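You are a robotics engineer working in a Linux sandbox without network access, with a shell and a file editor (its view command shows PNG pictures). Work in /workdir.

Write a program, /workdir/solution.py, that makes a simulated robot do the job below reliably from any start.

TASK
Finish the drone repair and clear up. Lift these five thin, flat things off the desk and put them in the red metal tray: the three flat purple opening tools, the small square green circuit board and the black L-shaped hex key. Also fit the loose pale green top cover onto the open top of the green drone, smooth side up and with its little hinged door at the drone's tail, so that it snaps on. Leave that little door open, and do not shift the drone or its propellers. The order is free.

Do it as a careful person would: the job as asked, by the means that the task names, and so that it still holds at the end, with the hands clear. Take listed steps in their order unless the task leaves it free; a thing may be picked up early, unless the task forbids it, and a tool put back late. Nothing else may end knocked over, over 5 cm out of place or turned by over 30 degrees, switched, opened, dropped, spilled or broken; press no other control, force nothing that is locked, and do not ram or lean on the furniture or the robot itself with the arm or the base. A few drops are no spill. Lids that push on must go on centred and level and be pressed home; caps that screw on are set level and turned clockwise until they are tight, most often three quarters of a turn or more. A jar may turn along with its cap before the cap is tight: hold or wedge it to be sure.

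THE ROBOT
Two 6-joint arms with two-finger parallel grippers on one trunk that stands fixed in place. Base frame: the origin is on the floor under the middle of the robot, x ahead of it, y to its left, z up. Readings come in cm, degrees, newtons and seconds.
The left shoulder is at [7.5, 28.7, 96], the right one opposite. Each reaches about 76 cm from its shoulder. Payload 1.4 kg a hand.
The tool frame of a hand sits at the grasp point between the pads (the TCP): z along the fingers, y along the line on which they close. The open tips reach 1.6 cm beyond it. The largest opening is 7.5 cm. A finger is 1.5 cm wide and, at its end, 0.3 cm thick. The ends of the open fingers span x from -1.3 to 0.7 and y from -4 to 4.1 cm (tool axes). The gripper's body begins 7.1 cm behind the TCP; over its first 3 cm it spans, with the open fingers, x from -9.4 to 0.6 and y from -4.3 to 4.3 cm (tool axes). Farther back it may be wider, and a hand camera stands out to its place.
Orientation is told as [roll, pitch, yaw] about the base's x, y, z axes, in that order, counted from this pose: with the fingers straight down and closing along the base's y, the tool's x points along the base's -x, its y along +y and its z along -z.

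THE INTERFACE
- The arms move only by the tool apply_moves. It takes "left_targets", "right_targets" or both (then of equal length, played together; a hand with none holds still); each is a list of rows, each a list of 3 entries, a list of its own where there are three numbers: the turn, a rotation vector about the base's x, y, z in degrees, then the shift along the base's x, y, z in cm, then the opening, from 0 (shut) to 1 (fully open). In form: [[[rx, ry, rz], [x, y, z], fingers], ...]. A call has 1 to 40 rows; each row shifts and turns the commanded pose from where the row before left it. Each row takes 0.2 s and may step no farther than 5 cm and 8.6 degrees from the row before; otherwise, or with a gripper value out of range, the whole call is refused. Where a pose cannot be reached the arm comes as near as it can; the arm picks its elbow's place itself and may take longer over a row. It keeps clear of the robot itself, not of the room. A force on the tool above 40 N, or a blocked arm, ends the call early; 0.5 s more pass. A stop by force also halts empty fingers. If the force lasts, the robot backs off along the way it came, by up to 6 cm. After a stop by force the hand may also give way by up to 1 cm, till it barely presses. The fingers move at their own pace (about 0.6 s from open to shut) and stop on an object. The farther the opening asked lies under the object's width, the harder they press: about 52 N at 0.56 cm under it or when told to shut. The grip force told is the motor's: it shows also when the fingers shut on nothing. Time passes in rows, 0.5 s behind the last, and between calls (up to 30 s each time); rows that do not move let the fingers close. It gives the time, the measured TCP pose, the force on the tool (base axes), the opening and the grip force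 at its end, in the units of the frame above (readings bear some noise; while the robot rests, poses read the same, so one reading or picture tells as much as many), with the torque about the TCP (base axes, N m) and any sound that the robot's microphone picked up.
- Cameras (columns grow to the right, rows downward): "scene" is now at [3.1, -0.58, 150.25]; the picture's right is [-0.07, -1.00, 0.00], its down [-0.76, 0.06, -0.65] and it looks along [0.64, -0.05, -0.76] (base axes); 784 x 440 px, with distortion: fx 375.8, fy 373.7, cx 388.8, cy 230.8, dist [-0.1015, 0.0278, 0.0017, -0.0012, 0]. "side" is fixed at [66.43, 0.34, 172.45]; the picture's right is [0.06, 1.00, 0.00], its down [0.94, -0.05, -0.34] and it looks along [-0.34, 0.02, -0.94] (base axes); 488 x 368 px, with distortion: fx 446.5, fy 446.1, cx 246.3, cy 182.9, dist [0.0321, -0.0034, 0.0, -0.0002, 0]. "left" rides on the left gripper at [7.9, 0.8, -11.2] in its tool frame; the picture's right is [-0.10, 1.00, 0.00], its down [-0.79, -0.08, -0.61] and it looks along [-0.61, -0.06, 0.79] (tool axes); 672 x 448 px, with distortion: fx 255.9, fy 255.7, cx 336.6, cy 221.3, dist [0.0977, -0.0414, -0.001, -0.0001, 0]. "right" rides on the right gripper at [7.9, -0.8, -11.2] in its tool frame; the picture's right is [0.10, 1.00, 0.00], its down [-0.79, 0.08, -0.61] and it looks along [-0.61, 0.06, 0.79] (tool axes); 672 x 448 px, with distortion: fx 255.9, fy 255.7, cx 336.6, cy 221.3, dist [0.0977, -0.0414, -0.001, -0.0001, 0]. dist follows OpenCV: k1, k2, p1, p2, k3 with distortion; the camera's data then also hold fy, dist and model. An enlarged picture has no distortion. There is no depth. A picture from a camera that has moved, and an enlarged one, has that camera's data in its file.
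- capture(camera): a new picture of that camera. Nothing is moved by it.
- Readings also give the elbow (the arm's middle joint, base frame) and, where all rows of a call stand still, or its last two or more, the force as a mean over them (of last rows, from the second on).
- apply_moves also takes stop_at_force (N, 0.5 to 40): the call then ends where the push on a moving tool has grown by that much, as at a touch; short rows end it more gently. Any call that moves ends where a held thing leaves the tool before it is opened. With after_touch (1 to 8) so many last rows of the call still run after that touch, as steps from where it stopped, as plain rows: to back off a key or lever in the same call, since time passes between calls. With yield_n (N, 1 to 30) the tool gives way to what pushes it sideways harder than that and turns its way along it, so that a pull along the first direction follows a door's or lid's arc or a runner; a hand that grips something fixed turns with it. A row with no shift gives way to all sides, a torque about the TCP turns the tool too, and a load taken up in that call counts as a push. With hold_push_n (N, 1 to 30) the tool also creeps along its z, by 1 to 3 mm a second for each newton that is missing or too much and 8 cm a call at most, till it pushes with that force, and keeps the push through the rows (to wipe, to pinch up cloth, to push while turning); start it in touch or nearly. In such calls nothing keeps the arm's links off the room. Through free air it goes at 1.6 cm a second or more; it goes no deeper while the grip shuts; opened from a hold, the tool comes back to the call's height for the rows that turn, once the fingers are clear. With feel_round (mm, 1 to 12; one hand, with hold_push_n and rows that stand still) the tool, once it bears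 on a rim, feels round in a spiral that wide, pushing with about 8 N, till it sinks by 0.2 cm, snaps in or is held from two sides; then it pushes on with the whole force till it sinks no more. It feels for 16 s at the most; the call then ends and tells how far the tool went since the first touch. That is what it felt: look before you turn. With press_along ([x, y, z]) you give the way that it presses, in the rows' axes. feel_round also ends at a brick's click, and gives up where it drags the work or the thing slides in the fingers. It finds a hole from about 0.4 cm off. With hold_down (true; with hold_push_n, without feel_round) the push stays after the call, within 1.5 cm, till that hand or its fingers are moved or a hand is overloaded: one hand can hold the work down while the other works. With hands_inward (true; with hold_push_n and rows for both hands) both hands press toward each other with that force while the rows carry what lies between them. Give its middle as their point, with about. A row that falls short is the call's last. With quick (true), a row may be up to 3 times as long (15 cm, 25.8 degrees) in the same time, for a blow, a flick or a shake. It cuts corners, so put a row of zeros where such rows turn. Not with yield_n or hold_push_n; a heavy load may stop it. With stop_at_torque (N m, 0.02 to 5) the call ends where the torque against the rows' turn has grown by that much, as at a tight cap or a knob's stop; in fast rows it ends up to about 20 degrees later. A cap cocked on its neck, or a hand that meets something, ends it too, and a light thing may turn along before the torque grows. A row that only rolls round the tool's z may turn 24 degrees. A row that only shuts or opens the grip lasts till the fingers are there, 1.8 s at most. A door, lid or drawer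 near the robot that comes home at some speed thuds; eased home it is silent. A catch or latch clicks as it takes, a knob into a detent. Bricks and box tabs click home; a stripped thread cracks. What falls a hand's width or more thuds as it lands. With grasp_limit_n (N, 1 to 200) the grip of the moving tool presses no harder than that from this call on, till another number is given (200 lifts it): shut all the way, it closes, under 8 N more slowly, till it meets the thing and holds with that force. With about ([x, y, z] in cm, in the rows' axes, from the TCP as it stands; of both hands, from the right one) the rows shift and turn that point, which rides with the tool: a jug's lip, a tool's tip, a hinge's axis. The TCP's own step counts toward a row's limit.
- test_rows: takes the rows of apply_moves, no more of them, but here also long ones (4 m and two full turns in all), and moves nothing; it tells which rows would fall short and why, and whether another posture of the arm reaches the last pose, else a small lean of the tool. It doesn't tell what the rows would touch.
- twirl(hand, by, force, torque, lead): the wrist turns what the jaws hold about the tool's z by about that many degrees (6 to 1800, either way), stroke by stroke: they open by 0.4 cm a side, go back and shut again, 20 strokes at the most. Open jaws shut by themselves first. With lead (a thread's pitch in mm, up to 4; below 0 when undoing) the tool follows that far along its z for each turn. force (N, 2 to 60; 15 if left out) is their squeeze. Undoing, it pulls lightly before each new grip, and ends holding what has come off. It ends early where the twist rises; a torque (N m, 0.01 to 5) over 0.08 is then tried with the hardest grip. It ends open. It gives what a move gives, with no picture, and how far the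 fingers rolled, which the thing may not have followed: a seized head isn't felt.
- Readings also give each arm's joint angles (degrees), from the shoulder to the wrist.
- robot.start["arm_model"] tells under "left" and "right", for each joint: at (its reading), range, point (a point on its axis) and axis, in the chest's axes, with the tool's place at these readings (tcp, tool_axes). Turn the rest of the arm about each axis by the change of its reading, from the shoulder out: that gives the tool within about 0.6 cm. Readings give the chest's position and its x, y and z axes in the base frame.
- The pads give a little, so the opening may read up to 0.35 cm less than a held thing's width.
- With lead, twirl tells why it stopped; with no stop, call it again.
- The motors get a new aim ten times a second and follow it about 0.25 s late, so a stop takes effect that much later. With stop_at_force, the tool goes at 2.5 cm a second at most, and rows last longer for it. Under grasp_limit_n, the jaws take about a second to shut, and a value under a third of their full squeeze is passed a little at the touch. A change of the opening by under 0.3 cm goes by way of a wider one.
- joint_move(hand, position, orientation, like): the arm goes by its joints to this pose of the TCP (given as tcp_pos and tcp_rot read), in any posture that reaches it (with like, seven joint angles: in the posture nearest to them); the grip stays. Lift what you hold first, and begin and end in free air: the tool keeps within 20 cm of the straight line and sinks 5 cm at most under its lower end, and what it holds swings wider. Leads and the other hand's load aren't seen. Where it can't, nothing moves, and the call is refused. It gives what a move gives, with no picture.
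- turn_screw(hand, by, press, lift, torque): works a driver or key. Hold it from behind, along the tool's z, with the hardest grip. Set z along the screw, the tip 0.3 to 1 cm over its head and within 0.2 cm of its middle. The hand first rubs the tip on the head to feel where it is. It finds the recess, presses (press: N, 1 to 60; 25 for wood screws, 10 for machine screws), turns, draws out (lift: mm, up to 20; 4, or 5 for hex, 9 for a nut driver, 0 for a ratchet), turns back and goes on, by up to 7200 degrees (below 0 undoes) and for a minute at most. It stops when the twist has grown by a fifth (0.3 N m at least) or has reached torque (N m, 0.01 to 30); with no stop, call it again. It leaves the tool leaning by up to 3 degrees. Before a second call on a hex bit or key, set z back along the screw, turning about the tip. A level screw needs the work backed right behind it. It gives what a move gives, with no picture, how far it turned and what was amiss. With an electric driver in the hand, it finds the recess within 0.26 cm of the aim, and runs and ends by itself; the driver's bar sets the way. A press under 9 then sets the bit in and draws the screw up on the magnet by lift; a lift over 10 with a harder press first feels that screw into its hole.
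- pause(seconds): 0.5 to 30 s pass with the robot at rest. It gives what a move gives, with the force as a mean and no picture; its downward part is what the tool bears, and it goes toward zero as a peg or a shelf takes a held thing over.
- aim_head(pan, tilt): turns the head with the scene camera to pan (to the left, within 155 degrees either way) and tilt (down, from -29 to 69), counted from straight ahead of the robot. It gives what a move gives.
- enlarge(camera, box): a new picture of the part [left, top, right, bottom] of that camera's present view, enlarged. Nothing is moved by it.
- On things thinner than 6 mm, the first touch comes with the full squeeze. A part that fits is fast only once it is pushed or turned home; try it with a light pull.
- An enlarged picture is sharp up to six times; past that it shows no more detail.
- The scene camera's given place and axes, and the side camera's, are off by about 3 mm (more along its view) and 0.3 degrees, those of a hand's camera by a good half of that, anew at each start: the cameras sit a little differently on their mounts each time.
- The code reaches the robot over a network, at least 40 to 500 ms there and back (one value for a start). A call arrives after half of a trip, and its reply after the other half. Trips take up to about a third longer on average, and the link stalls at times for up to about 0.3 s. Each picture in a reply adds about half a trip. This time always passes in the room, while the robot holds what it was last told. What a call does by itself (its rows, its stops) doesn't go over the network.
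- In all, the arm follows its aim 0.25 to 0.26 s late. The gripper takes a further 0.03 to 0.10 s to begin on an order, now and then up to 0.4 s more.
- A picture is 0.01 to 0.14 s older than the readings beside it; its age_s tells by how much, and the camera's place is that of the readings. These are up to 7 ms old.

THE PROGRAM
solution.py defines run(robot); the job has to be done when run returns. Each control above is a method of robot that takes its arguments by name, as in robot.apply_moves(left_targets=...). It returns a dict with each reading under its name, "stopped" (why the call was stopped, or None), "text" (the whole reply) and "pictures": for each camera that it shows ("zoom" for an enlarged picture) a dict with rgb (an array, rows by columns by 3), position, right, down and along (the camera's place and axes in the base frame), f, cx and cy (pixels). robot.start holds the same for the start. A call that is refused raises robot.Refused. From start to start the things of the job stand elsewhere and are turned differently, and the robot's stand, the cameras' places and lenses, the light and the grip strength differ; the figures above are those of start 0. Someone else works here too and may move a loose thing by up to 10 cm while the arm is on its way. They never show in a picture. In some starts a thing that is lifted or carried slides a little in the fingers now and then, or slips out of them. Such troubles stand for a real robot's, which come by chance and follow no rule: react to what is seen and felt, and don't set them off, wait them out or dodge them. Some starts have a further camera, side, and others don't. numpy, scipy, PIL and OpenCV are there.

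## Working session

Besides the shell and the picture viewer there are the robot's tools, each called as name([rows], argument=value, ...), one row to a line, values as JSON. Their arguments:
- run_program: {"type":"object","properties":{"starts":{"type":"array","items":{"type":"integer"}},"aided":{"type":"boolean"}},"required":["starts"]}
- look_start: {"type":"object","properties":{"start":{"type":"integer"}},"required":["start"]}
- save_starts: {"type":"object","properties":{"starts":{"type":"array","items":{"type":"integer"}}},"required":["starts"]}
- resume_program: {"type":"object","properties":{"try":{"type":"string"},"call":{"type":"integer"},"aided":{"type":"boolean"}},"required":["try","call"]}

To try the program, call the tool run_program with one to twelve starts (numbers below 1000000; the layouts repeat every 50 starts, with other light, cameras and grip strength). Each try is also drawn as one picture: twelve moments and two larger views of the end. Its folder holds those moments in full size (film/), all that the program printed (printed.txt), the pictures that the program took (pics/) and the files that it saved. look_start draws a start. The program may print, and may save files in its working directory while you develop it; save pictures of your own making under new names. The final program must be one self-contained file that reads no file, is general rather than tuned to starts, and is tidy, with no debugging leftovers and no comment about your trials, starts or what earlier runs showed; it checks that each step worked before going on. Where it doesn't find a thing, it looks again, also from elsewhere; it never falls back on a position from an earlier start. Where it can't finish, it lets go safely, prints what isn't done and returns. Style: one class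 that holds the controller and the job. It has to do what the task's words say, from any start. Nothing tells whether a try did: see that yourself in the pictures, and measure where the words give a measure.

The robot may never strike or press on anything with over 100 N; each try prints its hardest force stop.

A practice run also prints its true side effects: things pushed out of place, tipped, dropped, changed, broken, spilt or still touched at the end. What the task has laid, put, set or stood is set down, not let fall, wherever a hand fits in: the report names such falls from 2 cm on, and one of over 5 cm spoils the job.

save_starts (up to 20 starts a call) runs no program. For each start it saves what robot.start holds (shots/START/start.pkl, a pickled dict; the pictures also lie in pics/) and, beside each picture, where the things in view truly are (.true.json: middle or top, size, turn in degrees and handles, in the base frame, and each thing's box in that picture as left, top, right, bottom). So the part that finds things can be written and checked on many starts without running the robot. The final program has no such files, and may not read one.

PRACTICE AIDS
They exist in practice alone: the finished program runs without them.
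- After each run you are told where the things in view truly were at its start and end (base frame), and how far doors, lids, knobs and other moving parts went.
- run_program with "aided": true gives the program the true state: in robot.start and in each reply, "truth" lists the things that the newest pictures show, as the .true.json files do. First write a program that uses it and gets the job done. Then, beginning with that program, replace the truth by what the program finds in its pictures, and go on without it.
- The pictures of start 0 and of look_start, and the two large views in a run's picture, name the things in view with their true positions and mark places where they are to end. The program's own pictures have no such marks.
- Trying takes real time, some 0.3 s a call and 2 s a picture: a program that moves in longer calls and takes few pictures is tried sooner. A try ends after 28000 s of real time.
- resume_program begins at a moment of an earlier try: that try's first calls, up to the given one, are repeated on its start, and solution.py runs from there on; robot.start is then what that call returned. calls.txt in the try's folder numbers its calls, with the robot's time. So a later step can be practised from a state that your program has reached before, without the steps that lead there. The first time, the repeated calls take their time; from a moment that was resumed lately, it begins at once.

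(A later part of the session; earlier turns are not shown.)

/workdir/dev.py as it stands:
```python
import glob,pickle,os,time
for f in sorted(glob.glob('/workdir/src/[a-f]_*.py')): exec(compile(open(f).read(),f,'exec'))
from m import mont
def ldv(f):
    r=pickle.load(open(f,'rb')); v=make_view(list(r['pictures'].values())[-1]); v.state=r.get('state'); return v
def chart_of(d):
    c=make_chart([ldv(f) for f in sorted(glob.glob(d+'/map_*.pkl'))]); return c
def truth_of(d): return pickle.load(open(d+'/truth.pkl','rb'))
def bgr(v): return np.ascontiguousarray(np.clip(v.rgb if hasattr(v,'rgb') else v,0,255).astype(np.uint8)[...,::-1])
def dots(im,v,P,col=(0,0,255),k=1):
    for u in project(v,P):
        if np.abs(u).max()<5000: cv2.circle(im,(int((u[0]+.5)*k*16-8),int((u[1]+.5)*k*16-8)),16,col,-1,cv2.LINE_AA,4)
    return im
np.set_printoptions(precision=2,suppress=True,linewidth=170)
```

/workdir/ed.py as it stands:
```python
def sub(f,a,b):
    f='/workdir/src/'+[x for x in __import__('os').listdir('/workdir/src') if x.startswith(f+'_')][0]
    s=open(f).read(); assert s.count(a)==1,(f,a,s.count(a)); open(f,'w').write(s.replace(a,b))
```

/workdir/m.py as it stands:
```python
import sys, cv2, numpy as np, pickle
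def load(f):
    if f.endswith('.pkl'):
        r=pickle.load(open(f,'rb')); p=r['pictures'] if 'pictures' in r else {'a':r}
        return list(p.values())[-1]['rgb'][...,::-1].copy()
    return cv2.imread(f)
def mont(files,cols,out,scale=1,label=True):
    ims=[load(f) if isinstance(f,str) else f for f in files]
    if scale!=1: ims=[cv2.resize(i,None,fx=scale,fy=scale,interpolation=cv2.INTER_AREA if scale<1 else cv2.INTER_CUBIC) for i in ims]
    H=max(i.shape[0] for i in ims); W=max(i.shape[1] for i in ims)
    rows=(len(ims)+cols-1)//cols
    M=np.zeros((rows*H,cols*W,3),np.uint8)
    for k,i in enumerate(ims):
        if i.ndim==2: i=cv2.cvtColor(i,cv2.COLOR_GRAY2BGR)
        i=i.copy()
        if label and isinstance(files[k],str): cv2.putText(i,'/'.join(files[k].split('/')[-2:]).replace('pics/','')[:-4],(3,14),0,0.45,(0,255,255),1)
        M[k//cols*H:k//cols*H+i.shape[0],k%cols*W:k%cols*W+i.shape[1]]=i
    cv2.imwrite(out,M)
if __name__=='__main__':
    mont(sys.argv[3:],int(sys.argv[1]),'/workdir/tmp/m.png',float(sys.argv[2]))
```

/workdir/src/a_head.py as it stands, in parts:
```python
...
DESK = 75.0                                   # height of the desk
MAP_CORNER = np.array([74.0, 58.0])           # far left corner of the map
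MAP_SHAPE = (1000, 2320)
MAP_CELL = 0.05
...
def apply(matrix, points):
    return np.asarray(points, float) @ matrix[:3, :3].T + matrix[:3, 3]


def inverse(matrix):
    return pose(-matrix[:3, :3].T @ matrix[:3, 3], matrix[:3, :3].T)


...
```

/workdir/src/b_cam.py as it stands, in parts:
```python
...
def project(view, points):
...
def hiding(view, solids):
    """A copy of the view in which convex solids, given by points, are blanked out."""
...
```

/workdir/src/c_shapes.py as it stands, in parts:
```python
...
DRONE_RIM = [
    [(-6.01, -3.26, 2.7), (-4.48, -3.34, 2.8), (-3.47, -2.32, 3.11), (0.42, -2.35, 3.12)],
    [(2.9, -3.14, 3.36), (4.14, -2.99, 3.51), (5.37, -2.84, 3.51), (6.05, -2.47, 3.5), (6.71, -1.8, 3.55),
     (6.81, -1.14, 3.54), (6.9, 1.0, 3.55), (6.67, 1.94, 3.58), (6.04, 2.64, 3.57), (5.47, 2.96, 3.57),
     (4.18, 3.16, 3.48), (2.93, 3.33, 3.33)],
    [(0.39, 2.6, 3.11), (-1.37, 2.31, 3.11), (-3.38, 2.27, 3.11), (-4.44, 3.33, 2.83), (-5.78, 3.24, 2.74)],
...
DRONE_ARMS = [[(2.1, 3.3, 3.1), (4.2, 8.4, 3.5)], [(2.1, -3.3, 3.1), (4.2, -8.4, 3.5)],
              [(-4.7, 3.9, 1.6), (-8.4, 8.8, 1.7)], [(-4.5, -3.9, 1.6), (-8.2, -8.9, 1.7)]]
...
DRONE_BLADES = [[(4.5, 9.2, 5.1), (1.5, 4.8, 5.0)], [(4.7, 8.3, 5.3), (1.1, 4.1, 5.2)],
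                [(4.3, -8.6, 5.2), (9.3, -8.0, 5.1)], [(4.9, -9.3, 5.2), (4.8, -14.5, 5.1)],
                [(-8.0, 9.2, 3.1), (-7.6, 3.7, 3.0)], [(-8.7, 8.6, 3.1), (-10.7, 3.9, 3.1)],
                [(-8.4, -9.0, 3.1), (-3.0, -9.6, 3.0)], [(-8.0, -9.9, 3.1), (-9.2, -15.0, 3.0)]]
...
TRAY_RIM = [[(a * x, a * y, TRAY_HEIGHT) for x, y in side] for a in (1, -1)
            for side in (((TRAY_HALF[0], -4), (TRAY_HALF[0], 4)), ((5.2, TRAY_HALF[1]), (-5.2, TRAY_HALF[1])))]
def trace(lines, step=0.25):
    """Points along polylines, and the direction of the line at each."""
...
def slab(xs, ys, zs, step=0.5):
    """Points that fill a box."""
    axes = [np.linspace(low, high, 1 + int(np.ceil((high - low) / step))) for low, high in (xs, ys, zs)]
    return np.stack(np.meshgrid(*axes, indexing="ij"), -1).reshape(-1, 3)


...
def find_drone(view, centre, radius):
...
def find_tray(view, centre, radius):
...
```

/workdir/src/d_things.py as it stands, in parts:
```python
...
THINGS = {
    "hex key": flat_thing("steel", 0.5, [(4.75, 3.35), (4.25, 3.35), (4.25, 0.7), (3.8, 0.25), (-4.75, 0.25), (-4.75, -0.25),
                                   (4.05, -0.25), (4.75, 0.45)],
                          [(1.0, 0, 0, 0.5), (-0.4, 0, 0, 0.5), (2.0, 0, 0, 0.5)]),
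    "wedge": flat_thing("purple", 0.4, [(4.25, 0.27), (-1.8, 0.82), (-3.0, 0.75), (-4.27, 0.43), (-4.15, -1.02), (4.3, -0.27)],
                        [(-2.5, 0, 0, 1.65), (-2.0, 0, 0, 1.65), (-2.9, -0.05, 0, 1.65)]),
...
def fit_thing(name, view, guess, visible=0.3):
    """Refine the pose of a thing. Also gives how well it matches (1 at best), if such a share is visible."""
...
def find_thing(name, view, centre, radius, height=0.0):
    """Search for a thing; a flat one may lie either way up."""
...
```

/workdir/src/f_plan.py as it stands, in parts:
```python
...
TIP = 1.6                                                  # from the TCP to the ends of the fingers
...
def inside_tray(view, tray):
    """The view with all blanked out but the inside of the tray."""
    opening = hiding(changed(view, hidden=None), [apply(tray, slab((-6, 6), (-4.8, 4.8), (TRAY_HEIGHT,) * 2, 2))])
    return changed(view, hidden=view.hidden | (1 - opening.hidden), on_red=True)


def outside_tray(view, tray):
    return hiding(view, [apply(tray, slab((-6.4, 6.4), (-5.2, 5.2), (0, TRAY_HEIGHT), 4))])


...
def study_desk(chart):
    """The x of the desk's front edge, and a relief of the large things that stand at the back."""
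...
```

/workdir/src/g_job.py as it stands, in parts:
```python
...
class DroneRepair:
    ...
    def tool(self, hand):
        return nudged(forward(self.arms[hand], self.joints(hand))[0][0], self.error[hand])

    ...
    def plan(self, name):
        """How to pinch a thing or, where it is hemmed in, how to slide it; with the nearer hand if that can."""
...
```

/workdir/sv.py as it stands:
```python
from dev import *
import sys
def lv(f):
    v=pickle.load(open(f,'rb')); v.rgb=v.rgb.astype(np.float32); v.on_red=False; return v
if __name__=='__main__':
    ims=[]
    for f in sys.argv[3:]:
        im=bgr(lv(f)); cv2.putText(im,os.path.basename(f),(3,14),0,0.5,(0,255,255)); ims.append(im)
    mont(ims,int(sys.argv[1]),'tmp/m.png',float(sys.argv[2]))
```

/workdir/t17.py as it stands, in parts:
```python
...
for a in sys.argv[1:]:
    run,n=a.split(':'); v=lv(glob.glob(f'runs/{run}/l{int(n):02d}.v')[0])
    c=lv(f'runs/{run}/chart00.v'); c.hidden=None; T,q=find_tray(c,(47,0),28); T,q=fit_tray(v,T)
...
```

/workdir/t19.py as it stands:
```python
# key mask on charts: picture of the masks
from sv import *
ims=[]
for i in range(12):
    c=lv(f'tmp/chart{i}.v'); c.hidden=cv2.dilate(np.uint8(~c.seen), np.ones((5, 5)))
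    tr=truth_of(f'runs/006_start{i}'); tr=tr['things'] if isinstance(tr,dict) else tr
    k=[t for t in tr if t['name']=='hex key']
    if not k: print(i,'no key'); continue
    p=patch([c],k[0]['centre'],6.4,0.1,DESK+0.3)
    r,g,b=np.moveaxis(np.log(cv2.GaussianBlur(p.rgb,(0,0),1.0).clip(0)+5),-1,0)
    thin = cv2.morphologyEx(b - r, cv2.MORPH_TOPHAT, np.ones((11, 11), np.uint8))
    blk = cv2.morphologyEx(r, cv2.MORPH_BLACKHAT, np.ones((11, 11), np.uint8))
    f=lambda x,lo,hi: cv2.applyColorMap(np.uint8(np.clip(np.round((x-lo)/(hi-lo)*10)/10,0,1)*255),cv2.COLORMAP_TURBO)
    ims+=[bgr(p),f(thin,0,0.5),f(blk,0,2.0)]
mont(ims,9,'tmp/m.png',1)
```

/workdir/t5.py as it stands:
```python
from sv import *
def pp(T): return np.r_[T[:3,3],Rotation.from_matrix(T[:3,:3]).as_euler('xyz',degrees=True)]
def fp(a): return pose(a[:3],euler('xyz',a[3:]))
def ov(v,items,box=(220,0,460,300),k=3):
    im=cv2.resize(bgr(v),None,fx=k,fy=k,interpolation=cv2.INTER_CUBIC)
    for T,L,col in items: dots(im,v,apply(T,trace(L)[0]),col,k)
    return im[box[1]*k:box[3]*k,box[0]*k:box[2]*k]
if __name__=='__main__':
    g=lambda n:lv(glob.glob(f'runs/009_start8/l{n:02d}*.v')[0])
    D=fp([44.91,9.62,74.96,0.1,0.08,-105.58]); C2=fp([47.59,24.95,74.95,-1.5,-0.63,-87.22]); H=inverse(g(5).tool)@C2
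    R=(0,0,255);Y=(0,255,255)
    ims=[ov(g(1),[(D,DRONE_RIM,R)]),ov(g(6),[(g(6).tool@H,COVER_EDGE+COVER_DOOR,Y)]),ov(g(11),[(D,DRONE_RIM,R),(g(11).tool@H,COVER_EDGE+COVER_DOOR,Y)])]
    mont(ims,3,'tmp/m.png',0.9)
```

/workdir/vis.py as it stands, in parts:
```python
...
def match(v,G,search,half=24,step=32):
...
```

View /workdir/tmp/m.png

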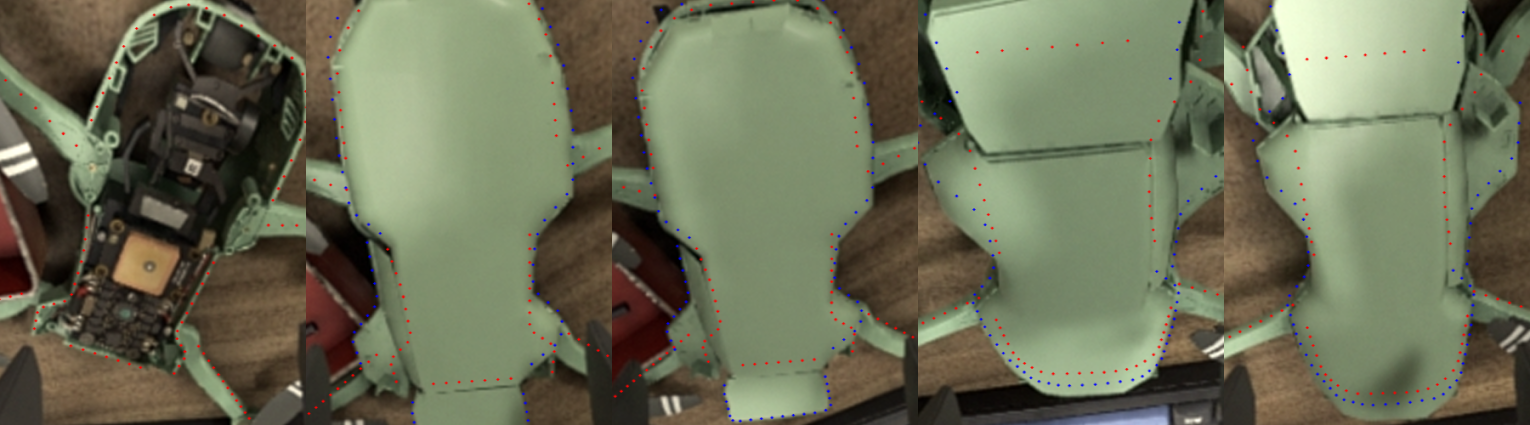

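```bash
cd /workdir && python3 -c "
from dev import *
t=truth_of('runs/006_start0'); print(type(t), list(t)[:8])" && sed -i "s/tr=tr\['things'\] if isinstance(tr,dict) else tr/tr=list(tr.values())/" t19.py && python3 t19.py
```

```text
<class 'dict'> ['hex key', 'red battery tray', 'wide opening wedge', 'pry tool', 'steel case opener', 'spare motor board', 'camera drone', 'rear right second propeller blade']
```

View /workdir/tmp/m.png

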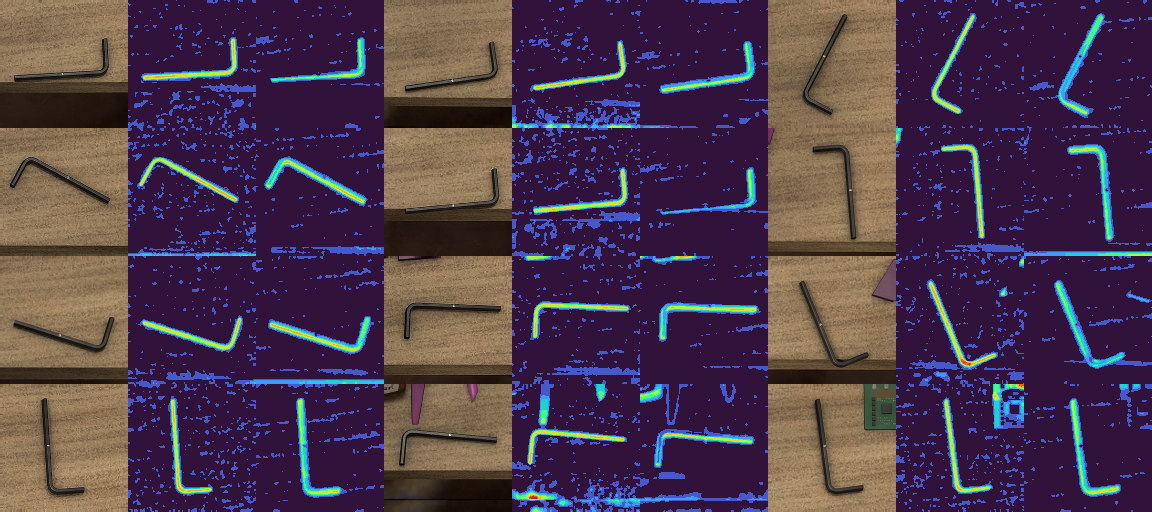

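```bash
cd /workdir && cat > t20.py <<'E'
# key: true and false scores for mask variants, on charts and hand looks
from sv import *
import re
old=colours
def variant(a,d):
    def colours(rgb,on_red=False):
        r,g,b=np.moveaxis(np.log(cv2.GaussianBlur(rgb,(0,0),1.0).clip(0)+5),-1,0)
        k=np.ones((11,11),np.uint8)
        thin=cv2.morphologyEx(b-r,cv2.MORPH_TOPHAT,k); dim=cv2.morphologyEx(r,cv2.MORPH_BLACKHAT,k)
        return {"steel":(thin>a)&(dim>d)&(g-r>-0.7)&(b-g<0.1)}
    return colours
import dev
looks=[]
for d in sorted(glob.glob('runs/021*')+glob.glob('runs/019*')):
    for l in open(d+'/log.txt'):
        m=re.match(r' *\d+ L(\d+) (spot|hold|in tray) hex key (-?[\d.]+)',l)
        if m: looks.append((d,int(m[1]),m[2]))
for a,dd in ((0.14,-1),(0.09,0.2),(0.11,0.2),(0.07,0.3)):
    dev.colours=variant(a,dd)
    T=[];F=[]
    for i in range(12):
        c=lv(f'tmp/chart{i}.v'); c.hidden=cv2.dilate(np.uint8(~c.seen), np.ones((5, 5)))
        edge=MAP_CORNER[0]-0.1*np.flatnonzero(old(c.rgb[::2,::2])['wood'][:,60:-60].mean(1)>0.4).max()+1
        c=hiding(c,[slab((10,edge-1.5),(-70,70),(DESK,DESK),30)])
        k=truth_of(f'runs/006_start{i}')['hex key']
        P,q=find_thing('hex key',c,k['centre'],9); T.append(q)
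        c=hiding(c,[apply(P,slab((-5,5),(-.5,.5),(0,.5))),apply(P,slab((4,5),(-.5,3.6),(0,.5)))])
        F.append(max((find_thing('hex key',c,ce,33) for ce in ((49,-24),(49,22))),key=lambda f:f[1]))
    print(a,dd,'true',np.round(T,2),'\n   false',' '.join('%.2f@%.0f,%.0f'%(q,P[0,3],P[1,3]) for P,q in F))
    out={'spot':[],'hold':[],'in tray':[]}
    for d,n,kind in looks:
        v=lv(f'{d}/l{n:02d}.v')
        if kind=='in tray': q=find_thing('hex key',inside_tray(v,v.tray),v.tray[:3,3],9,0.4)[1]
        else: q=fit_thing('hex key',v,v.loose['hex key'] if kind=='spot' else v.tool@v.held['hold'])[1]
        out[kind].append(q)
    for k in out: print('  ',k,np.round(np.sort(out[k]),2))
E
time python3 t20.py
```

```text
0.14 -1 true [0.8  0.75 0.76 0.72 0.78 0.75 0.77 0.76 0.8  0.77 0.76 0.74] 
   false 0.59@76,-53 0.62@37,2 0.63@75,-54 0.55@42,3 0.63@50,-1 0.70@46,-5 0.53@44,17 0.71@49,1 0.59@37,4 0.55@55,-5 0.62@75,25 0.62@48,-11Traceback (most recent call last):
  File "/workdir/t20.py", line 34, in <module>
    else: q=fit_thing('hex key',v,v.loose['hex key'] if kind=='spot' else v.tool@v.held['hold'])[1]
                                                                                 ~~~~~~^^^^^^^^
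TypeError: tuple indices must be integers or slices, not str

real	1m14.781s
user	1m14.127s
sys	0m0.483s
```

```bash
cd /workdir && python3 - <<'E'
s=open('t20.py').read()
s=s.replace("+glob.glob('runs/019*')","")
s=s.replace("        c=hiding(c,[slab((10,edge-1.5),(-70,70),(DESK,DESK),30)])\n","""        c=hiding(c,[slab((10,edge-1.5),(-70,70),(DESK,DESK),30),slab((70,90),(-70,70),(DESK,DESK),30)])
        if i not in K:
            dev.colours=old; K[i]=find_tray(c,(47,0),32)[0],find_drone(c,(47,15),32)[0]; dev.colours=variant(a,dd)
        c=hiding(outside_tray(c,K[i][0]),[apply(K[i][1], slab((-6, 7), (-3, 3), (1, 3.5), 2))])
""").replace("looks=[]","looks=[];K={}")
open('t20.py','w').write(s)
E
time python3 t20.py
```

```text
0.14 -1 true [0.8  0.75 0.76 0.72 0.78 0.75 0.77 0.76 0.8  0.77 0.76 0.74] 
   false 0.61@68,52 0.47@47,-26 0.60@46,9 0.62@50,8 0.57@64,-24 0.50@55,13 0.53@44,17 0.56@67,51 0.59@37,4 0.68@48,6 0.60@71,-54 0.68@52,3
   spot [0.02 0.55 0.58 0.62 0.65 0.65 0.66 0.68 0.69 0.7  0.71 0.72 0.72 0.74 0.74 0.75 0.75 0.75 0.76 0.76 0.77 0.77 0.77 0.77 0.77 0.77 0.78 0.78 0.78 0.78 0.78 0.8  0.8
 0.81 0.81 0.83]
   hold [-0.   -0.    0.03  0.06  0.15  0.3   0.39  0.42  0.55  0.58  0.6   0.62  0.65  0.68  0.73  0.74  0.79  0.79  0.85  0.89  0.91  0.92  0.94  0.96]
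   in tray [0.53 0.53 0.59 0.61 0.79 0.85]
0.09 0.2 true [0.76 0.83 0.85 0.81 0.65 0.85 0.86 0.83 0.88 0.88 0.69 0.84] 
   false 0.69@68,52 0.56@70,-53 0.66@68,51 0.63@70,-53 0.61@57,3 0.65@68,51 0.51@54,12 0.64@67,51 0.64@68,46 0.58@50,11 0.56@71,-53 0.40@49,-37
   spot [-0.    0.21  0.35  0.36  0.56  0.58  0.58  0.64  0.66  0.69  0.71  0.71  0.72  0.74  0.74  0.75  0.75  0.77  0.77  0.79  0.79  0.8   0.8   0.8   0.8   0.8   0.81  0.81
  0.81  0.81  0.82  0.82  0.82  0.82  0.83  0.86]
   hold [-0.   -0.   -0.    0.01  0.06  0.13  0.21  0.35  0.42  0.52  0.57  0.61  0.61  0.63  0.64  0.66  0.73  0.75  0.76  0.81  0.81  0.84  0.89  0.89]
   in tray [0.44 0.47 0.5  0.56 0.8  0.8 ]
0.11 0.2 true [0.73 0.79 0.8  0.78 0.61 0.82 0.82 0.8  0.86 0.83 0.66 0.81] 
   false 0.65@68,52 0.55@70,-53 0.62@68,51 0.62@70,-54 0.60@57,3 0.62@68,51 0.47@54,11 0.62@67,51 0.61@68,46 0.59@50,11 0.60@71,-54 0.40@49,-37
   spot [0.   0.18 0.32 0.32 0.53 0.55 0.56 0.61 0.62 0.64 0.64 0.67 0.67 0.69 0.7  0.71 0.73 0.73 0.73 0.74 0.74 0.75 0.75 0.76 0.76 0.77 0.77 0.78 0.78 0.78 0.79 0.79 0.79
 0.79 0.8  0.82]
   hold [-0.   -0.   -0.    0.01  0.06  0.11  0.2   0.35  0.39  0.52  0.57  0.6   0.6   0.61  0.64  0.64  0.68  0.73  0.75  0.79  0.81  0.81  0.84  0.85]
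   in tray [0.46 0.47 0.47 0.49 0.79 0.79]
0.07 0.3 true [0.76 0.84 0.82 0.82 0.63 0.85 0.88 0.83 0.88 0.87 0.58 0.85] 
   false 0.71@68,52 0.60@70,-54 0.69@68,51 0.63@70,-53 0.47@65,-29 0.68@68,51 0.44@50,-5 0.67@67,51 0.67@68,46 0.44@49,-36 0.57@71,-53 0.40@58,-35
   spot [-0.    0.12  0.23  0.28  0.53  0.53  0.54  0.55  0.56  0.58  0.61  0.65  0.65  0.67  0.72  0.73  0.75  0.76  0.76  0.76  0.76  0.77  0.78  0.78  0.79  0.79  0.79  0.8
  0.82  0.82  0.82  0.83  0.83  0.83  0.86  0.86]
   hold [-0.   -0.   -0.   -0.    0.06  0.08  0.18  0.21  0.33  0.38  0.4   0.47  0.52  0.58  0.59  0.65  0.65  0.69  0.7   0.77  0.81  0.82  0.88  0.9 ]
   in tray [0.45 0.46 0.54 0.56 0.71 0.77]
real	6m40.525s
user	6m29.802s
sys	0m1.321s
```

```bash
cd /workdir && python3 - <<'E'
s=open('t20.py').read()
s=s.replace("(dim>d)","(g<d)").replace("((0.14,-1),(0.09,0.2),(0.11,0.2),(0.07,0.3))","eval(sys.argv[1])").replace("; dim=cv2.morphologyEx(r,cv2.MORPH_BLACKHAT,k)","").replace("import re","import re,sys; cv2.setNumThreads(1)")
open('t20.py','w').write(s)
E
export OMP_NUM_THREADS=1 OPENBLAS_NUM_THREADS=1; (python3 t20.py "((0.1,4.2),)" > tmp/o1.txt &  python3 t20.py "((0.1,4.5),)" > tmp/o2.txt; wait); cat tmp/o1.txt tmp/o2.txt
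```

```text
0.1 4.2 true [0.49 0.38 0.58 0.56 0.46 0.63 0.7  0.67 0.73 0.66 0.31 0.59] 
   false 0.64@68,52 0.55@70,-53 0.58@68,51 0.62@69,-57 0.33@52,1 0.58@68,51 0.38@62,16 0.57@68,45 0.58@68,46 0.11@55,29 0.56@71,-53 0.15@49,-0
   spot [-0.    0.41  0.41  0.57  0.7   0.77  0.77  0.78  0.78  0.79  0.79  0.81  0.81  0.82  0.83  0.83  0.84  0.84  0.84  0.84  0.84  0.84  0.85  0.85  0.85  0.86  0.86  0.87
  0.87  0.87  0.87  0.87  0.88  0.88  0.89  0.89]
   hold [-0.   -0.    0.04  0.06  0.2   0.33  0.39  0.4   0.41  0.42  0.44  0.47  0.47  0.67  0.68  0.71  0.84  0.87  0.88  0.88  0.89  0.89  0.94  0.96]
   in tray [0.53 0.56 0.59 0.6  0.8  0.83]
0.1 4.5 true [0.84 0.8  0.83 0.79 0.81 0.83 0.84 0.82 0.87 0.84 0.71 0.82] 
   false 0.67@68,52 0.55@70,-53 0.64@68,51 0.62@69,-57 0.61@57,3 0.64@68,51 0.54@56,9 0.63@67,51 0.63@68,46 0.60@50,11 0.56@71,-53 0.33@56,-4
   spot [-0.    0.69  0.69  0.77  0.77  0.78  0.78  0.79  0.79  0.8   0.8   0.81  0.84  0.84  0.84  0.85  0.85  0.86  0.86  0.86  0.86  0.86  0.87  0.87  0.87  0.87  0.87  0.87
  0.87  0.87  0.88  0.88  0.89  0.89  0.89  0.9 ]
   hold [-0.   -0.    0.02  0.06  0.19  0.33  0.41  0.45  0.61  0.63  0.65  0.66  0.67  0.71  0.82  0.82  0.84  0.87  0.88  0.89  0.91  0.94  0.94  0.96]
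   in tray [0.53 0.53 0.56 0.6  0.8  0.87]
```

```bash
cd /workdir; python3 - <<'E'
from ed import sub
sub('c','(thin > 0.14) & (g - r > -0.7)','(thin > 0.1) & (g < 4.5) & (g - r > -0.7)')
E
grep -h "stock" runs/021_start*/log.txt | awk '{n=$4; if($4=="hex"||$4=="pry"||$4=="case"){s=$6}else{s=$5}; a[n]=a[n]" "s} END{for(k in a)print k,a[k]}'; for s in 4 10 1; do echo $s; grep "hex key" runs/021_start$s/log.txt | cut -c1-150; done; cat zv.py
```

```text
hex  0.87 0.84 0.53 0.49 0.60 0.59 0.53 0.50 0.50 0.86 0.87 0.88 0.88 0.87 0.88 0.85 0.86 0.87 0.87 0.87 0.87 0.84 0.85 0.85 0.85 0.85 0.86
wedge  0.97 0.02 0.00 0.00 0.97 0.97 1.04 0.97 0.97 0.92 0.01 0.01 0 1.06 1.06 0.98 0.98 0.98 0.97 0.97
drone  0.99 0.99 0.99 0.03 0.99 0.99 0.99 0.96 0.11 0.14 0.23 0.24 0.21 0.24 1.00 1.00 0.15 0.16 0.17 0.16 0.99 1.00 0.99 1.00 0.11 0.08 0.99 0.98 0.04 0.04 0.05 0.06
pry  0.97 0.97 0.95 0.95 0.95 0.95 0.95 0.95 0.95 0.95 0.95 0.95 0.96 0.97 0.97 0.97 0.97 0.97 0.95 0.95
board  0.98 0.98 0.97 0.97 0.97 0.97 0.97 0.97 0.97 0.97 0.97 0.98 0.98 0.97 0.97
case  0.98 0.98 0.93 0.93 0.93 0.93 0.94 0.95 0.93 0.99 0.99 0.96 0.96
cover  0.91 0.89 0.91 0.86 0.86 0.86 0.86 0.70 0.00 0.59 0.59 0.43 0.42 0.84 0.85 0.86 0.76 0.75 0.75 0.65 0.67
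tray  1.00 0.99 1.00 1.00 0.84 0.82 0.82 0.76 0.79 0.54 0.72 0.74 0.74 0.72 0.89 0.92 0.92 0.93 0.92 0.92 0.91 0.91 0.87 0.86 0.87 0.84 0.99 0.99 0.98 0.98 0.99 0.99
4
   8 L00 stock hex key 0.86 [39.92 -18.72 75.00 | 0.0 0.0 -84.9]
   8 L00 plan hex key right 39.87 -18.19 75.00 h-85 t-0 s-9 op2.3 cost 3.8/5.7 -> 50.60 -2.54 75.24 h-75 t-0 s0
  46 L02 spot hex key 0.74 [39.87 -18.69 75.00 | 0.0 0.0 -82.9]
  52 L03 spot hex key 0.53 [40.21 -19.21 75.00 | 0.0 0.0 -78.4]
  52 L03 SETBACK the hex key is no longer where it was
  63 L03 stock hex key 0.87 [39.92 -18.72 75.00 | 0.0 0.0 -84.9]
 311 L29 stock hex key 0.87 [39.92 -18.72 75.00 | 0.0 0.0 -84.9]
 416 L41 plan hex key right 39.88 -18.19 75.00 h-85 t-0 s-9 op2.3 cost 3.8/8.9 -> 50.60 -2.50 76.34 h-75 t-0 s0
 430 L42 spot hex key 0.74 [39.83 -18.69 75.00 | 0.0 0.0 -83.1]
 440 L43 spot hex key 0.51 [40.25 -19.19 75.00 | 0.0 0.0 -78.2]
 440 L43 SETBACK the hex key is no longer where it was
 451 L43 stock hex key 0.87 [39.93 -18.72 75.00 | 0.0 0.0 -84.9]
 502 L45 stock hex key 0.87 [39.93 -18.72 75.00 | 0.0 0.0 -84.9]
 502 L45 plan hex key right 39.88 -18.20 75.00 h-85 t-0 s-9 op2.3 cost 3.8/8.9 -> 50.60 -2.50 76.34 h-75 t-0 s0
 523 L46 spot hex key 0.75 [39.85 -18.69 75.00 | 0.0 0.0 -83.4]
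 533 L47 spot hex key 0.58 [40.05 -19.07 75.00 | 0.0 0.0 -80.2]
 543 L47 shut hex key 0.48 [40.92 -18.37 76.64 | -172.6 -0.3 99.7]
 543 L48 hold hex key 0.39 [-0.75 -0.81 -0.07 | -0.1 10.0 -22.4]
 552 L49 hold hex key 0.00 [0.09 -0.20 0.00 | 0.0 0.0 3.6]
 558 L50 hold hex key -0.02 [0.51 -0.39 0.04 | -0.0 -0.1 -1.1]
 568 L51 hold hex key 0.32 [-0.15 0.56 -0.07 | -0.0 -0.5 -3.8]
 580 L52 in tray hex key 0.52 [-0.74 -0.98 -0.61 | -7.1 -0.2 -5.3]
10
   8 L00 stock hex key 0.86 [32.97 -8.92 75.00 | 0.0 0.0 84.6]
   8 L00 plan hex key right 32.92 -9.44 75.00 h85 t-0 s0 op2.3 cost 1.2/2.1 -> 42.22 0.03 75.20 h15 t-0 s0
  41 L02 spot hex key 0.68 [36.40 2.49 75.00 | 180.0 0.0 101.8]
  41 L02 SETBACK there is no way to get at the hex key
  54 L02 stock hex key 0.87 [32.97 -8.94 75.00 | 0.0 0.0 84.5]
 360 L42 plan hex key right 32.92 -9.46 75.00 h84 t-0 s0 op2.3 cost 1.2/5.4 -> 42.13 0.11 76.70 h15 t-0 s0
 373 L43 spot hex key 0.64 [32.95 -8.97 75.00 | 0.0 0.0 84.8]
 383 L44 spot hex key 0.62 [34.93 -0.29 75.00 | 0.0 0.0 84.1]
 386 L44 SETBACK there is no way to get at the hex key
 397 L44 stock hex key 0.88 [32.96 -8.93 75.00 | 0.0 0.0 84.6]
 397 L44 plan hex key right 32.91 -9.45 75.00 h85 t-0 s0 op2.3 cost 1.2/5.5 -> 42.22 0.04 76.70 h30 t-0 s0
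 413 L45 spot hex key 0.70 [36.26 3.24 75.00 | -180.0 0.0 101.5]
 413 L45 SETBACK there is no way to get at the hex key
 426 L45 stock hex key 0.88 [32.97 -8.93 75.00 | 0.0 0.0 84.6]
 426 L45 plan hex key right 32.92 -9.45 75.00 h85 t-0 s0 op2.3 cost 1.2/5.5 -> 42.22 0.04 76.70 h30 t-0 s0
 444 L46 spot hex key 0.67 [32.91 -8.93 75.00 | 0.0 0.0 85.5]
 454 L47 spot hex key 0.60 [34.99 0.23 75.00 | 0.0 0.0 87.0]
 457 L47 SETBACK there is no way to get at the hex key
 468 L47 stock hex key 0.87 [32.98 -8.92 75.00 | 0.0 0.0 84.7]
 468 L47 plan hex key right 32.93 -9.45 75.00 h85 t-0 s0 op2.3 cost 1.2/5.5 -> 42.22 0.04 76.70 h30 t-0 s0
 484 L48 spot hex key 0.66 [32.92 -8.94 75.00 | 0.0 0.0 85.5]
 494 L49 spot hex key 0.62 [34.74 -0.16 75.00 | 0.0 0.0 85.4]
 497 L49 plan hex key right SLIDE 35.01 0.44 75.62 h115 t-15 s0 by [-0.69 -3.94  0.  ]
 501 L50 spot hex key 0.78 [32.99 -8.95 75.00 | 0.0 0.0 84.0]
 501 L50 plan hex key right 32.93 -9.47 75.00 h84 t-0 s0 op2.3 cost 1.2/5.5 -> 42.22 0.04 76.70 h30 t-0 s0
 509 L51 spot hex key 0.70 [36.38 2.74 75.00 | 180.0 0.0 102.1]
 509 L51 SETBACK there is no way to get at the hex key
 522 L51 stock hex key 0.88 [32.97 -8.93 75.00 | 0.0 0.0 84.6]
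 522 L51 plan hex key right 32.92 -9.45 75.00 h85 t-0 s0 op2.3 cost 1.2/5.5 -> 42.22 0.04 76.70 h30 t-0 s0
 541 L52 spot hex key 0.66 [32.94 -8.93 75.00 | 0.0 0.0 85.1]
 551 L53 spot hex key 0.64 [32.79 -8.84 75.00 | 0.0 0.0 88.2]
 561 L53 shut hex key 0.50 [32.54 -9.40 76.68 | -179.8 -1.0 -91.3]
 561 L54 hold hex key 0.46 [-0.34 0.04 -0.00 | 0.0 -0.0 -0.4]
 567 L55 hold hex key 0.47 [0.00 0.20 0.00 | 0.0 -0.0 2.1]
 574 L56 hold hex key 0.14 [0.22 -0.07 -0.00 | -0.0 -0.0 -0.9]
 582 L57 hold hex key 0.24 [-0.03 -0.03 0.00 | -0.0 -0.0 -0.2]
 592 L58 in tray hex key 0.56 [-0.03 -0.12 -0.85 | -0.4 1.1 -2.9]
1
   8 L00 stock hex key 0.84 [31.06 -14.34 75.00 | 0.0 0.0 -81.6]
   8 L00 plan hex key right 31.19 -15.21 75.00 h-82 t-0 s0 op1.6 cost 1.3/2.4 -> 41.86 0.37 75.20 h0 t-0 s0
  42 L02 spot hex key 0.87 [31.07 -14.26 75.00 | 0.0 0.0 -81.9]
  49 L03 spot hex key 0.84 [31.09 -14.43 75.00 | 0.0 0.0 -81.7]
  56 L03 shut hex key 0.48 [31.19 -15.22 76.89 | -179.7 -0.5 98.5]
  56 L04 hold hex key 0.65 [-0.10 -0.08 -0.00 | 0.0 -0.0 -0.8]
  61 L05 hold hex key 0.65 [-0.04 -0.01 0.00 | -0.0 0.0 -0.0]
  66 L06 hold hex key 0.51 [0.09 0.10 0.00 | 0.0 -0.0 1.4]
  73 L07 hold hex key 0.46 [-0.03 -0.11 0.00 | 0.0 0.0 0.0]
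  91 L07 stock hex key 0.53 [28.00 -52.21 75.00 | -180.0 0.0 -90.1]
 148 L10 stock hex key 0.49 [24.90 -52.28 75.00 | 0.0 0.0 -90.0]
 228 L16 stock hex key 0.60 [71.20 -51.56 75.00 | 0.0 0.0 -129.9]
 489 L46 stock hex key 0.59 [27.99 -52.21 75.00 | 180.0 0.0 -90.0]
 565 L52 stock hex key 0.53 [28.00 -52.21 75.00 | -180.0 0.0 -90.1]
 634 L58 stock hex key 0.50 [24.90 -52.29 75.00 | 0.0 0.0 -90.0]
 669 L59 stock hex key 0.50 [24.90 -52.29 75.00 | 0.0 0.0 -90.0]
 696 L60 search hex key 0.59 [26.17 -17.93 75.00 | 180.0 0.0 94.3]
 696 L60 in tray hex key 0.63 [30.32 -0.60 75.55 | 0.0 0.0 -172.2]
from t5 import *
import sys
d=glob.glob('runs/'+sys.argv[1]+'*')[0]; k=float(sys.argv[2]); box=list(map(int,sys.argv[3].split(','))); ims=[]
for n in sys.argv[5:]:
    v=lv(f'{d}/l{int(n):02d}.v'); im=cv2.resize(bgr(v)[box[1]:box[3],box[0]:box[2]],None,fx=k,fy=k,interpolation=cv2.INTER_CUBIC); cv2.putText(im,n,(3,20),0,0.7,(0,255,255),2); ims.append(im)
    print(n,'tip',apply(v.tool,(0,0,TIP)),pp(v.tool)[3:],'corr',difference(v.tool,v.before),'w',v.width)
mont(ims,int(sys.argv[4]),'tmp/m.png',1)
```

```bash
cd /workdir && cat > t21.py <<'E'
# looks with the expected body of the held thing drawn in: t21.py cols k run:n ...
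from sv import *
import sys
ims=[];k=float(sys.argv[2])
for a in sys.argv[3:]:
    run,n=a.split(':'); v=lv(f'runs/{run}/l{int(n):02d}.v')
    im=cv2.resize(bgr(255*(v.rgb/255).clip(0,1)**0.7),None,fx=k,fy=k,interpolation=cv2.INTER_CUBIC)
    if v.held: dots(im,v,apply(v.tool@v.held['hold'],THINGS[v.held['name']].body),(0,255,255),k)
    c=project(v,apply(v.tool,(0,0,TIP)))*k; x=int(np.clip(c[0]-190,0,im.shape[1]-380)); y=int(np.clip(c[1]-190,0,im.shape[0]-340))
    im=im[y:y+340,x:x+380].copy(); cv2.putText(im,a,(3,14),0,0.5,(0,255,255)); ims.append(im)
mont(ims,int(sys.argv[1]),'tmp/m.png',1)
E
python3 t21.py 4 1.6 021_start4:47 021_start4:48 021_start4:49 021_start4:51 021_start10:54 021_start10:55 021_start10:56 021_start10:57
```

```text
(no output)
```

View /workdir/tmp/m.png

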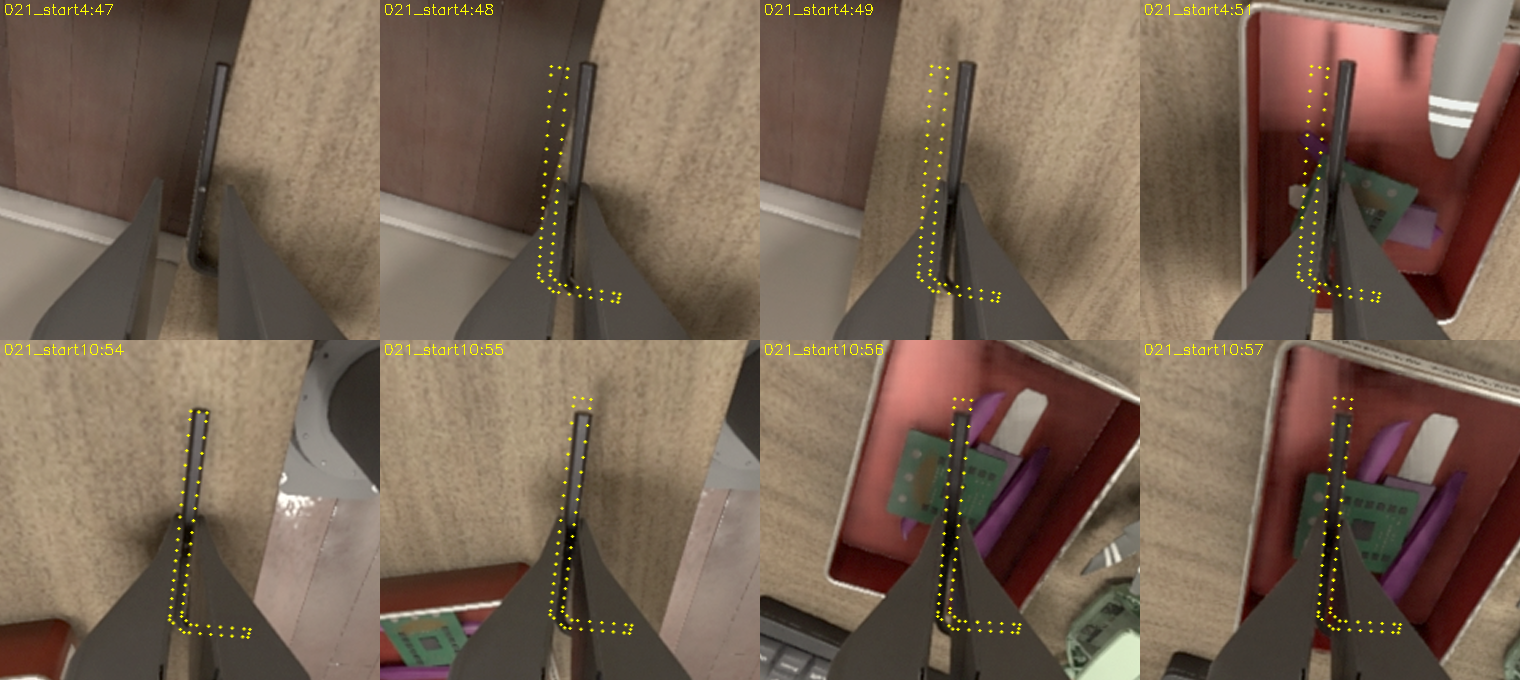

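```bash
cd /workdir && python3 - <<'E'
from ed import sub
sub('f',"np.array([0, 1, -1]) * min(9, 7 / width)","np.array([0, 1, -1]) * (9 if name == \"hex key\" else 3)")
sub('g',"""        self.held = SimpleNamespace(hand=hand, name=name, width=plan.width, hold=inverse(self.tool(hand)) @ place)
""","""        hold = plan.hold.copy()                                # the fingers centre and align what they close on
        hold[[0, 2], 3] = (inverse(self.tool(hand)) @ place)[[0, 2], 3]
        self.held = SimpleNamespace(hand=hand, name=name, width=plan.width, hold=hold)
""")
sub('g',"place, score = other if other[1] > score + 0.1 else (place, score)","place, score = other if other[1] > max(score + 0.1, 0.7) else (place, score)")
sub('g',"""        self.edge, self.clutter = study_desk(self.chart)
""","""        self.edge, self.clutter = study_desk(self.chart)
        depths = MAP_CORNER[0] - MAP_CELL * np.arange(MAP_SHAPE[0]) - self.edge
        self.chart.hidden[(depths < -3) | (depths > 31)] = 1   # off the desk, or out of reach
""")
sub('g',"""            if score > 0.55 and any(""","""            if score > 0.65 and any(""")
sub('g',"""            if score > 0.55:
                self.loose[name] = place""","""            if score > (0.55 if name == "cover" else 0.65):
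                self.loose[name] = place""")
E
awk '$1>=56 && $1<=240' runs/021_start1/log.txt | grep -v "stock \(hex\|wedge\|pry\|case\|board\|cover\)" | cut -c1-150
```

```text
  56 L03 shut hex key 0.48 [31.19 -15.22 76.89 | -179.7 -0.5 98.5]
  56 L04 hold hex key 0.65 [-0.10 -0.08 -0.00 | 0.0 -0.0 -0.8]
  61 L05 hold hex key 0.65 [-0.04 -0.01 0.00 | -0.0 0.0 -0.0]
  66 L06 hold hex key 0.51 [0.09 0.10 0.00 | 0.0 -0.0 1.4]
  66 L06 tray 0.91 [-0.03 0.01 0.04 | 0.1 0.0 0.1]
  66 L06 berth 1.17 [41.92 1.05 77.14 | 180.0 0.0 172.0]
  73 L07 hold hex key 0.46 [-0.03 -0.11 0.00 | 0.0 0.0 0.0]
  73 L07 tray 0.86 [-0.02 0.01 0.02 | 0.0 0.0 -0.0]
  84 L07 EVENT None stopped in row 4 (right hand): the force on the tool passed its limit at 40 N (the readings are from after the stop); the commande
  84 L07 SETBACK the right arm stopped in row 4 (right hand): the force on the tool passed its limit at 40 N (the readings are from after the stop); t
  91 L07 stock tray 0.82 [41.28 1.84 75.00 | 0.1 -0.0 -0.3]
  91 L07 stock drone 0.99 [43.91 13.96 74.99 | 0.1 -0.2 167.3]
  91 L07 plan wedge right 41.12 -6.26 75.06 h-5 t10 s4 op2.8 cost 2.9/4.3 -> 43.18 1.22 76.50 h-15 t20 s0
 121 L08 spot wedge 0.97 [38.32 -6.08 75.00 | 0.0 0.0 174.4]
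 130 L09 spot wedge 0.91 [38.36 -6.09 75.00 | 0.0 0.0 173.9]
 138 L09 shut wedge 1.56 [40.99 -6.78 76.96 | 176.6 10.5 173.9]
 138 L10 hold wedge 0.83 [0.09 0.25 0.00 | 0.0 -0.0 -2.0]
 141 L10 EVENT None stopped in row 5 (right hand): the held thing left the tool; the commanded pose is now the measured one 41.71 -6.54 78.79 h-6 t11 
 141 L10 SETBACK the right arm stopped in row 5 (right hand): the held thing left the tool; the commanded pose is now the measured one
 148 L10 stock tray 0.82 [41.27 1.84 75.00 | 0.1 -0.0 -0.3]
 148 L10 stock drone 0.99 [43.91 13.96 74.99 | 0.1 -0.2 167.3]
 148 L10 plan pry tool right 50.65 -6.56 75.06 h7 t10 s0 op2.5 cost 1.1/2.0 -> 40.00 1.58 75.26 h45 t10 s0
 180 L11 spot pry tool 0.95 [50.44 -6.63 75.00 | 0.0 0.0 7.1]
 190 L12 spot pry tool 0.92 [50.38 -6.63 75.00 | 0.0 0.0 6.9]
 198 L12 shut pry tool 0.77 [50.36 -6.61 76.81 | -179.8 10.5 -173.1]
 198 L13 hold pry tool 0.84 [0.05 -0.07 0.00 | -0.0 -0.0 -3.5]
 201 L14 hold pry tool 0.86 [-0.01 -0.05 -0.00 | 0.1 0.0 -0.6]
 206 L15 hold pry tool 0.90 [0.11 0.04 0.01 | 0.1 0.0 -0.6]
 206 L15 tray 0.15 [-0.61 -0.33 0.00 | -0.0 -0.0 0.9]
 206 L15 SETBACK the tray is no longer where it was
 228 L16 stock tray 0.76 [39.38 7.80 75.00 | 0.1 -0.0 5.8]
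 228 L16 stock drone 0.96 [43.17 17.66 74.99 | 0.2 -0.2 153.9]
 228 L16 plan case opener right 50.08 -18.66 75.06 h8 t10 s0 op4.0 cost 1.1/2.3 -> 38.26 7.15 75.26 h0 t10 s0
```

```bash
cd /workdir && cat > t22.py <<'E'
# looks with tray and drone drawn where they are believed to be: t22.py cols scale run n...
from sv import *
import sys
ims=[]
for n in sys.argv[4:]:
    v=lv(f'runs/{sys.argv[3]}/l{int(n):02d}.v'); im=bgr(255*(v.rgb/255).clip(0,1)**0.8)
    dots(im,v,apply(v.tray,trace(TRAY_RIM,0.6)[0]),(255,255,0)); dots(im,v,apply(v.drone,trace(DRONE_RIM+DRONE_ARMS+DRONE_BLADES,0.6)[0]),(0,0,255))
    if v.held: dots(im,v,apply(v.tool@v.held['hold'],THINGS[v.held['name']].body),(0,255,255))
    cv2.putText(im,n,(3,24),0,0.9,(0,255,255),2); ims.append(im)
mont(ims,int(sys.argv[1]),'tmp/m.png',float(sys.argv[2]))
E
python3 t22.py 3 0.7 021_start1 10 11 12 13 14 15; grep -n "" runs/021_start1/calls.txt | awk -F: '$1>=60 && $1<=100' | cut -c1-130 | head -50
```

```text
60:60 126.4 s apply_moves
61:61 128.0 s apply_moves
62:62 129.0 s apply_moves
63:63 130.0 s apply_moves
64:64 130.1 s capture
65:65 132.3 s apply_moves
66:66 133.6 s apply_moves
67:67 134.6 s apply_moves
68:68 136.6 s apply_moves
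69:69 138.2 s apply_moves
70:70 138.3 s capture
71:71 140.9 s apply_moves
72:72 142.3 s apply_moves
73:73 146.6 s apply_moves
74:74 147.7 s aim_head
75:75 147.7 s capture
76:76 147.9 s enlarge
77:77 148.0 s enlarge
78:78 148.1 s enlarge
79:79 148.3 s enlarge
80:80 148.4 s enlarge
81:81 148.5 s enlarge
82:82 148.7 s enlarge
83:83 148.8 s enlarge
84:84 179.9 s apply_moves
85:85 180.0 s capture
86:86 185.0 s apply_moves
87:87 186.0 s apply_moves
88:88 187.5 s apply_moves
89:89 188.5 s apply_moves
90:90 189.6 s apply_moves
91:91 189.7 s capture
92:92 191.8 s apply_moves
93:93 192.9 s apply_moves
94:94 193.9 s apply_moves
95:95 195.7 s apply_moves
96:96 197.7 s apply_moves
97:97 197.8 s capture
98:98 200.6 s apply_moves
99:99 200.6 s capture
100:100 203.3 s apply_moves
```

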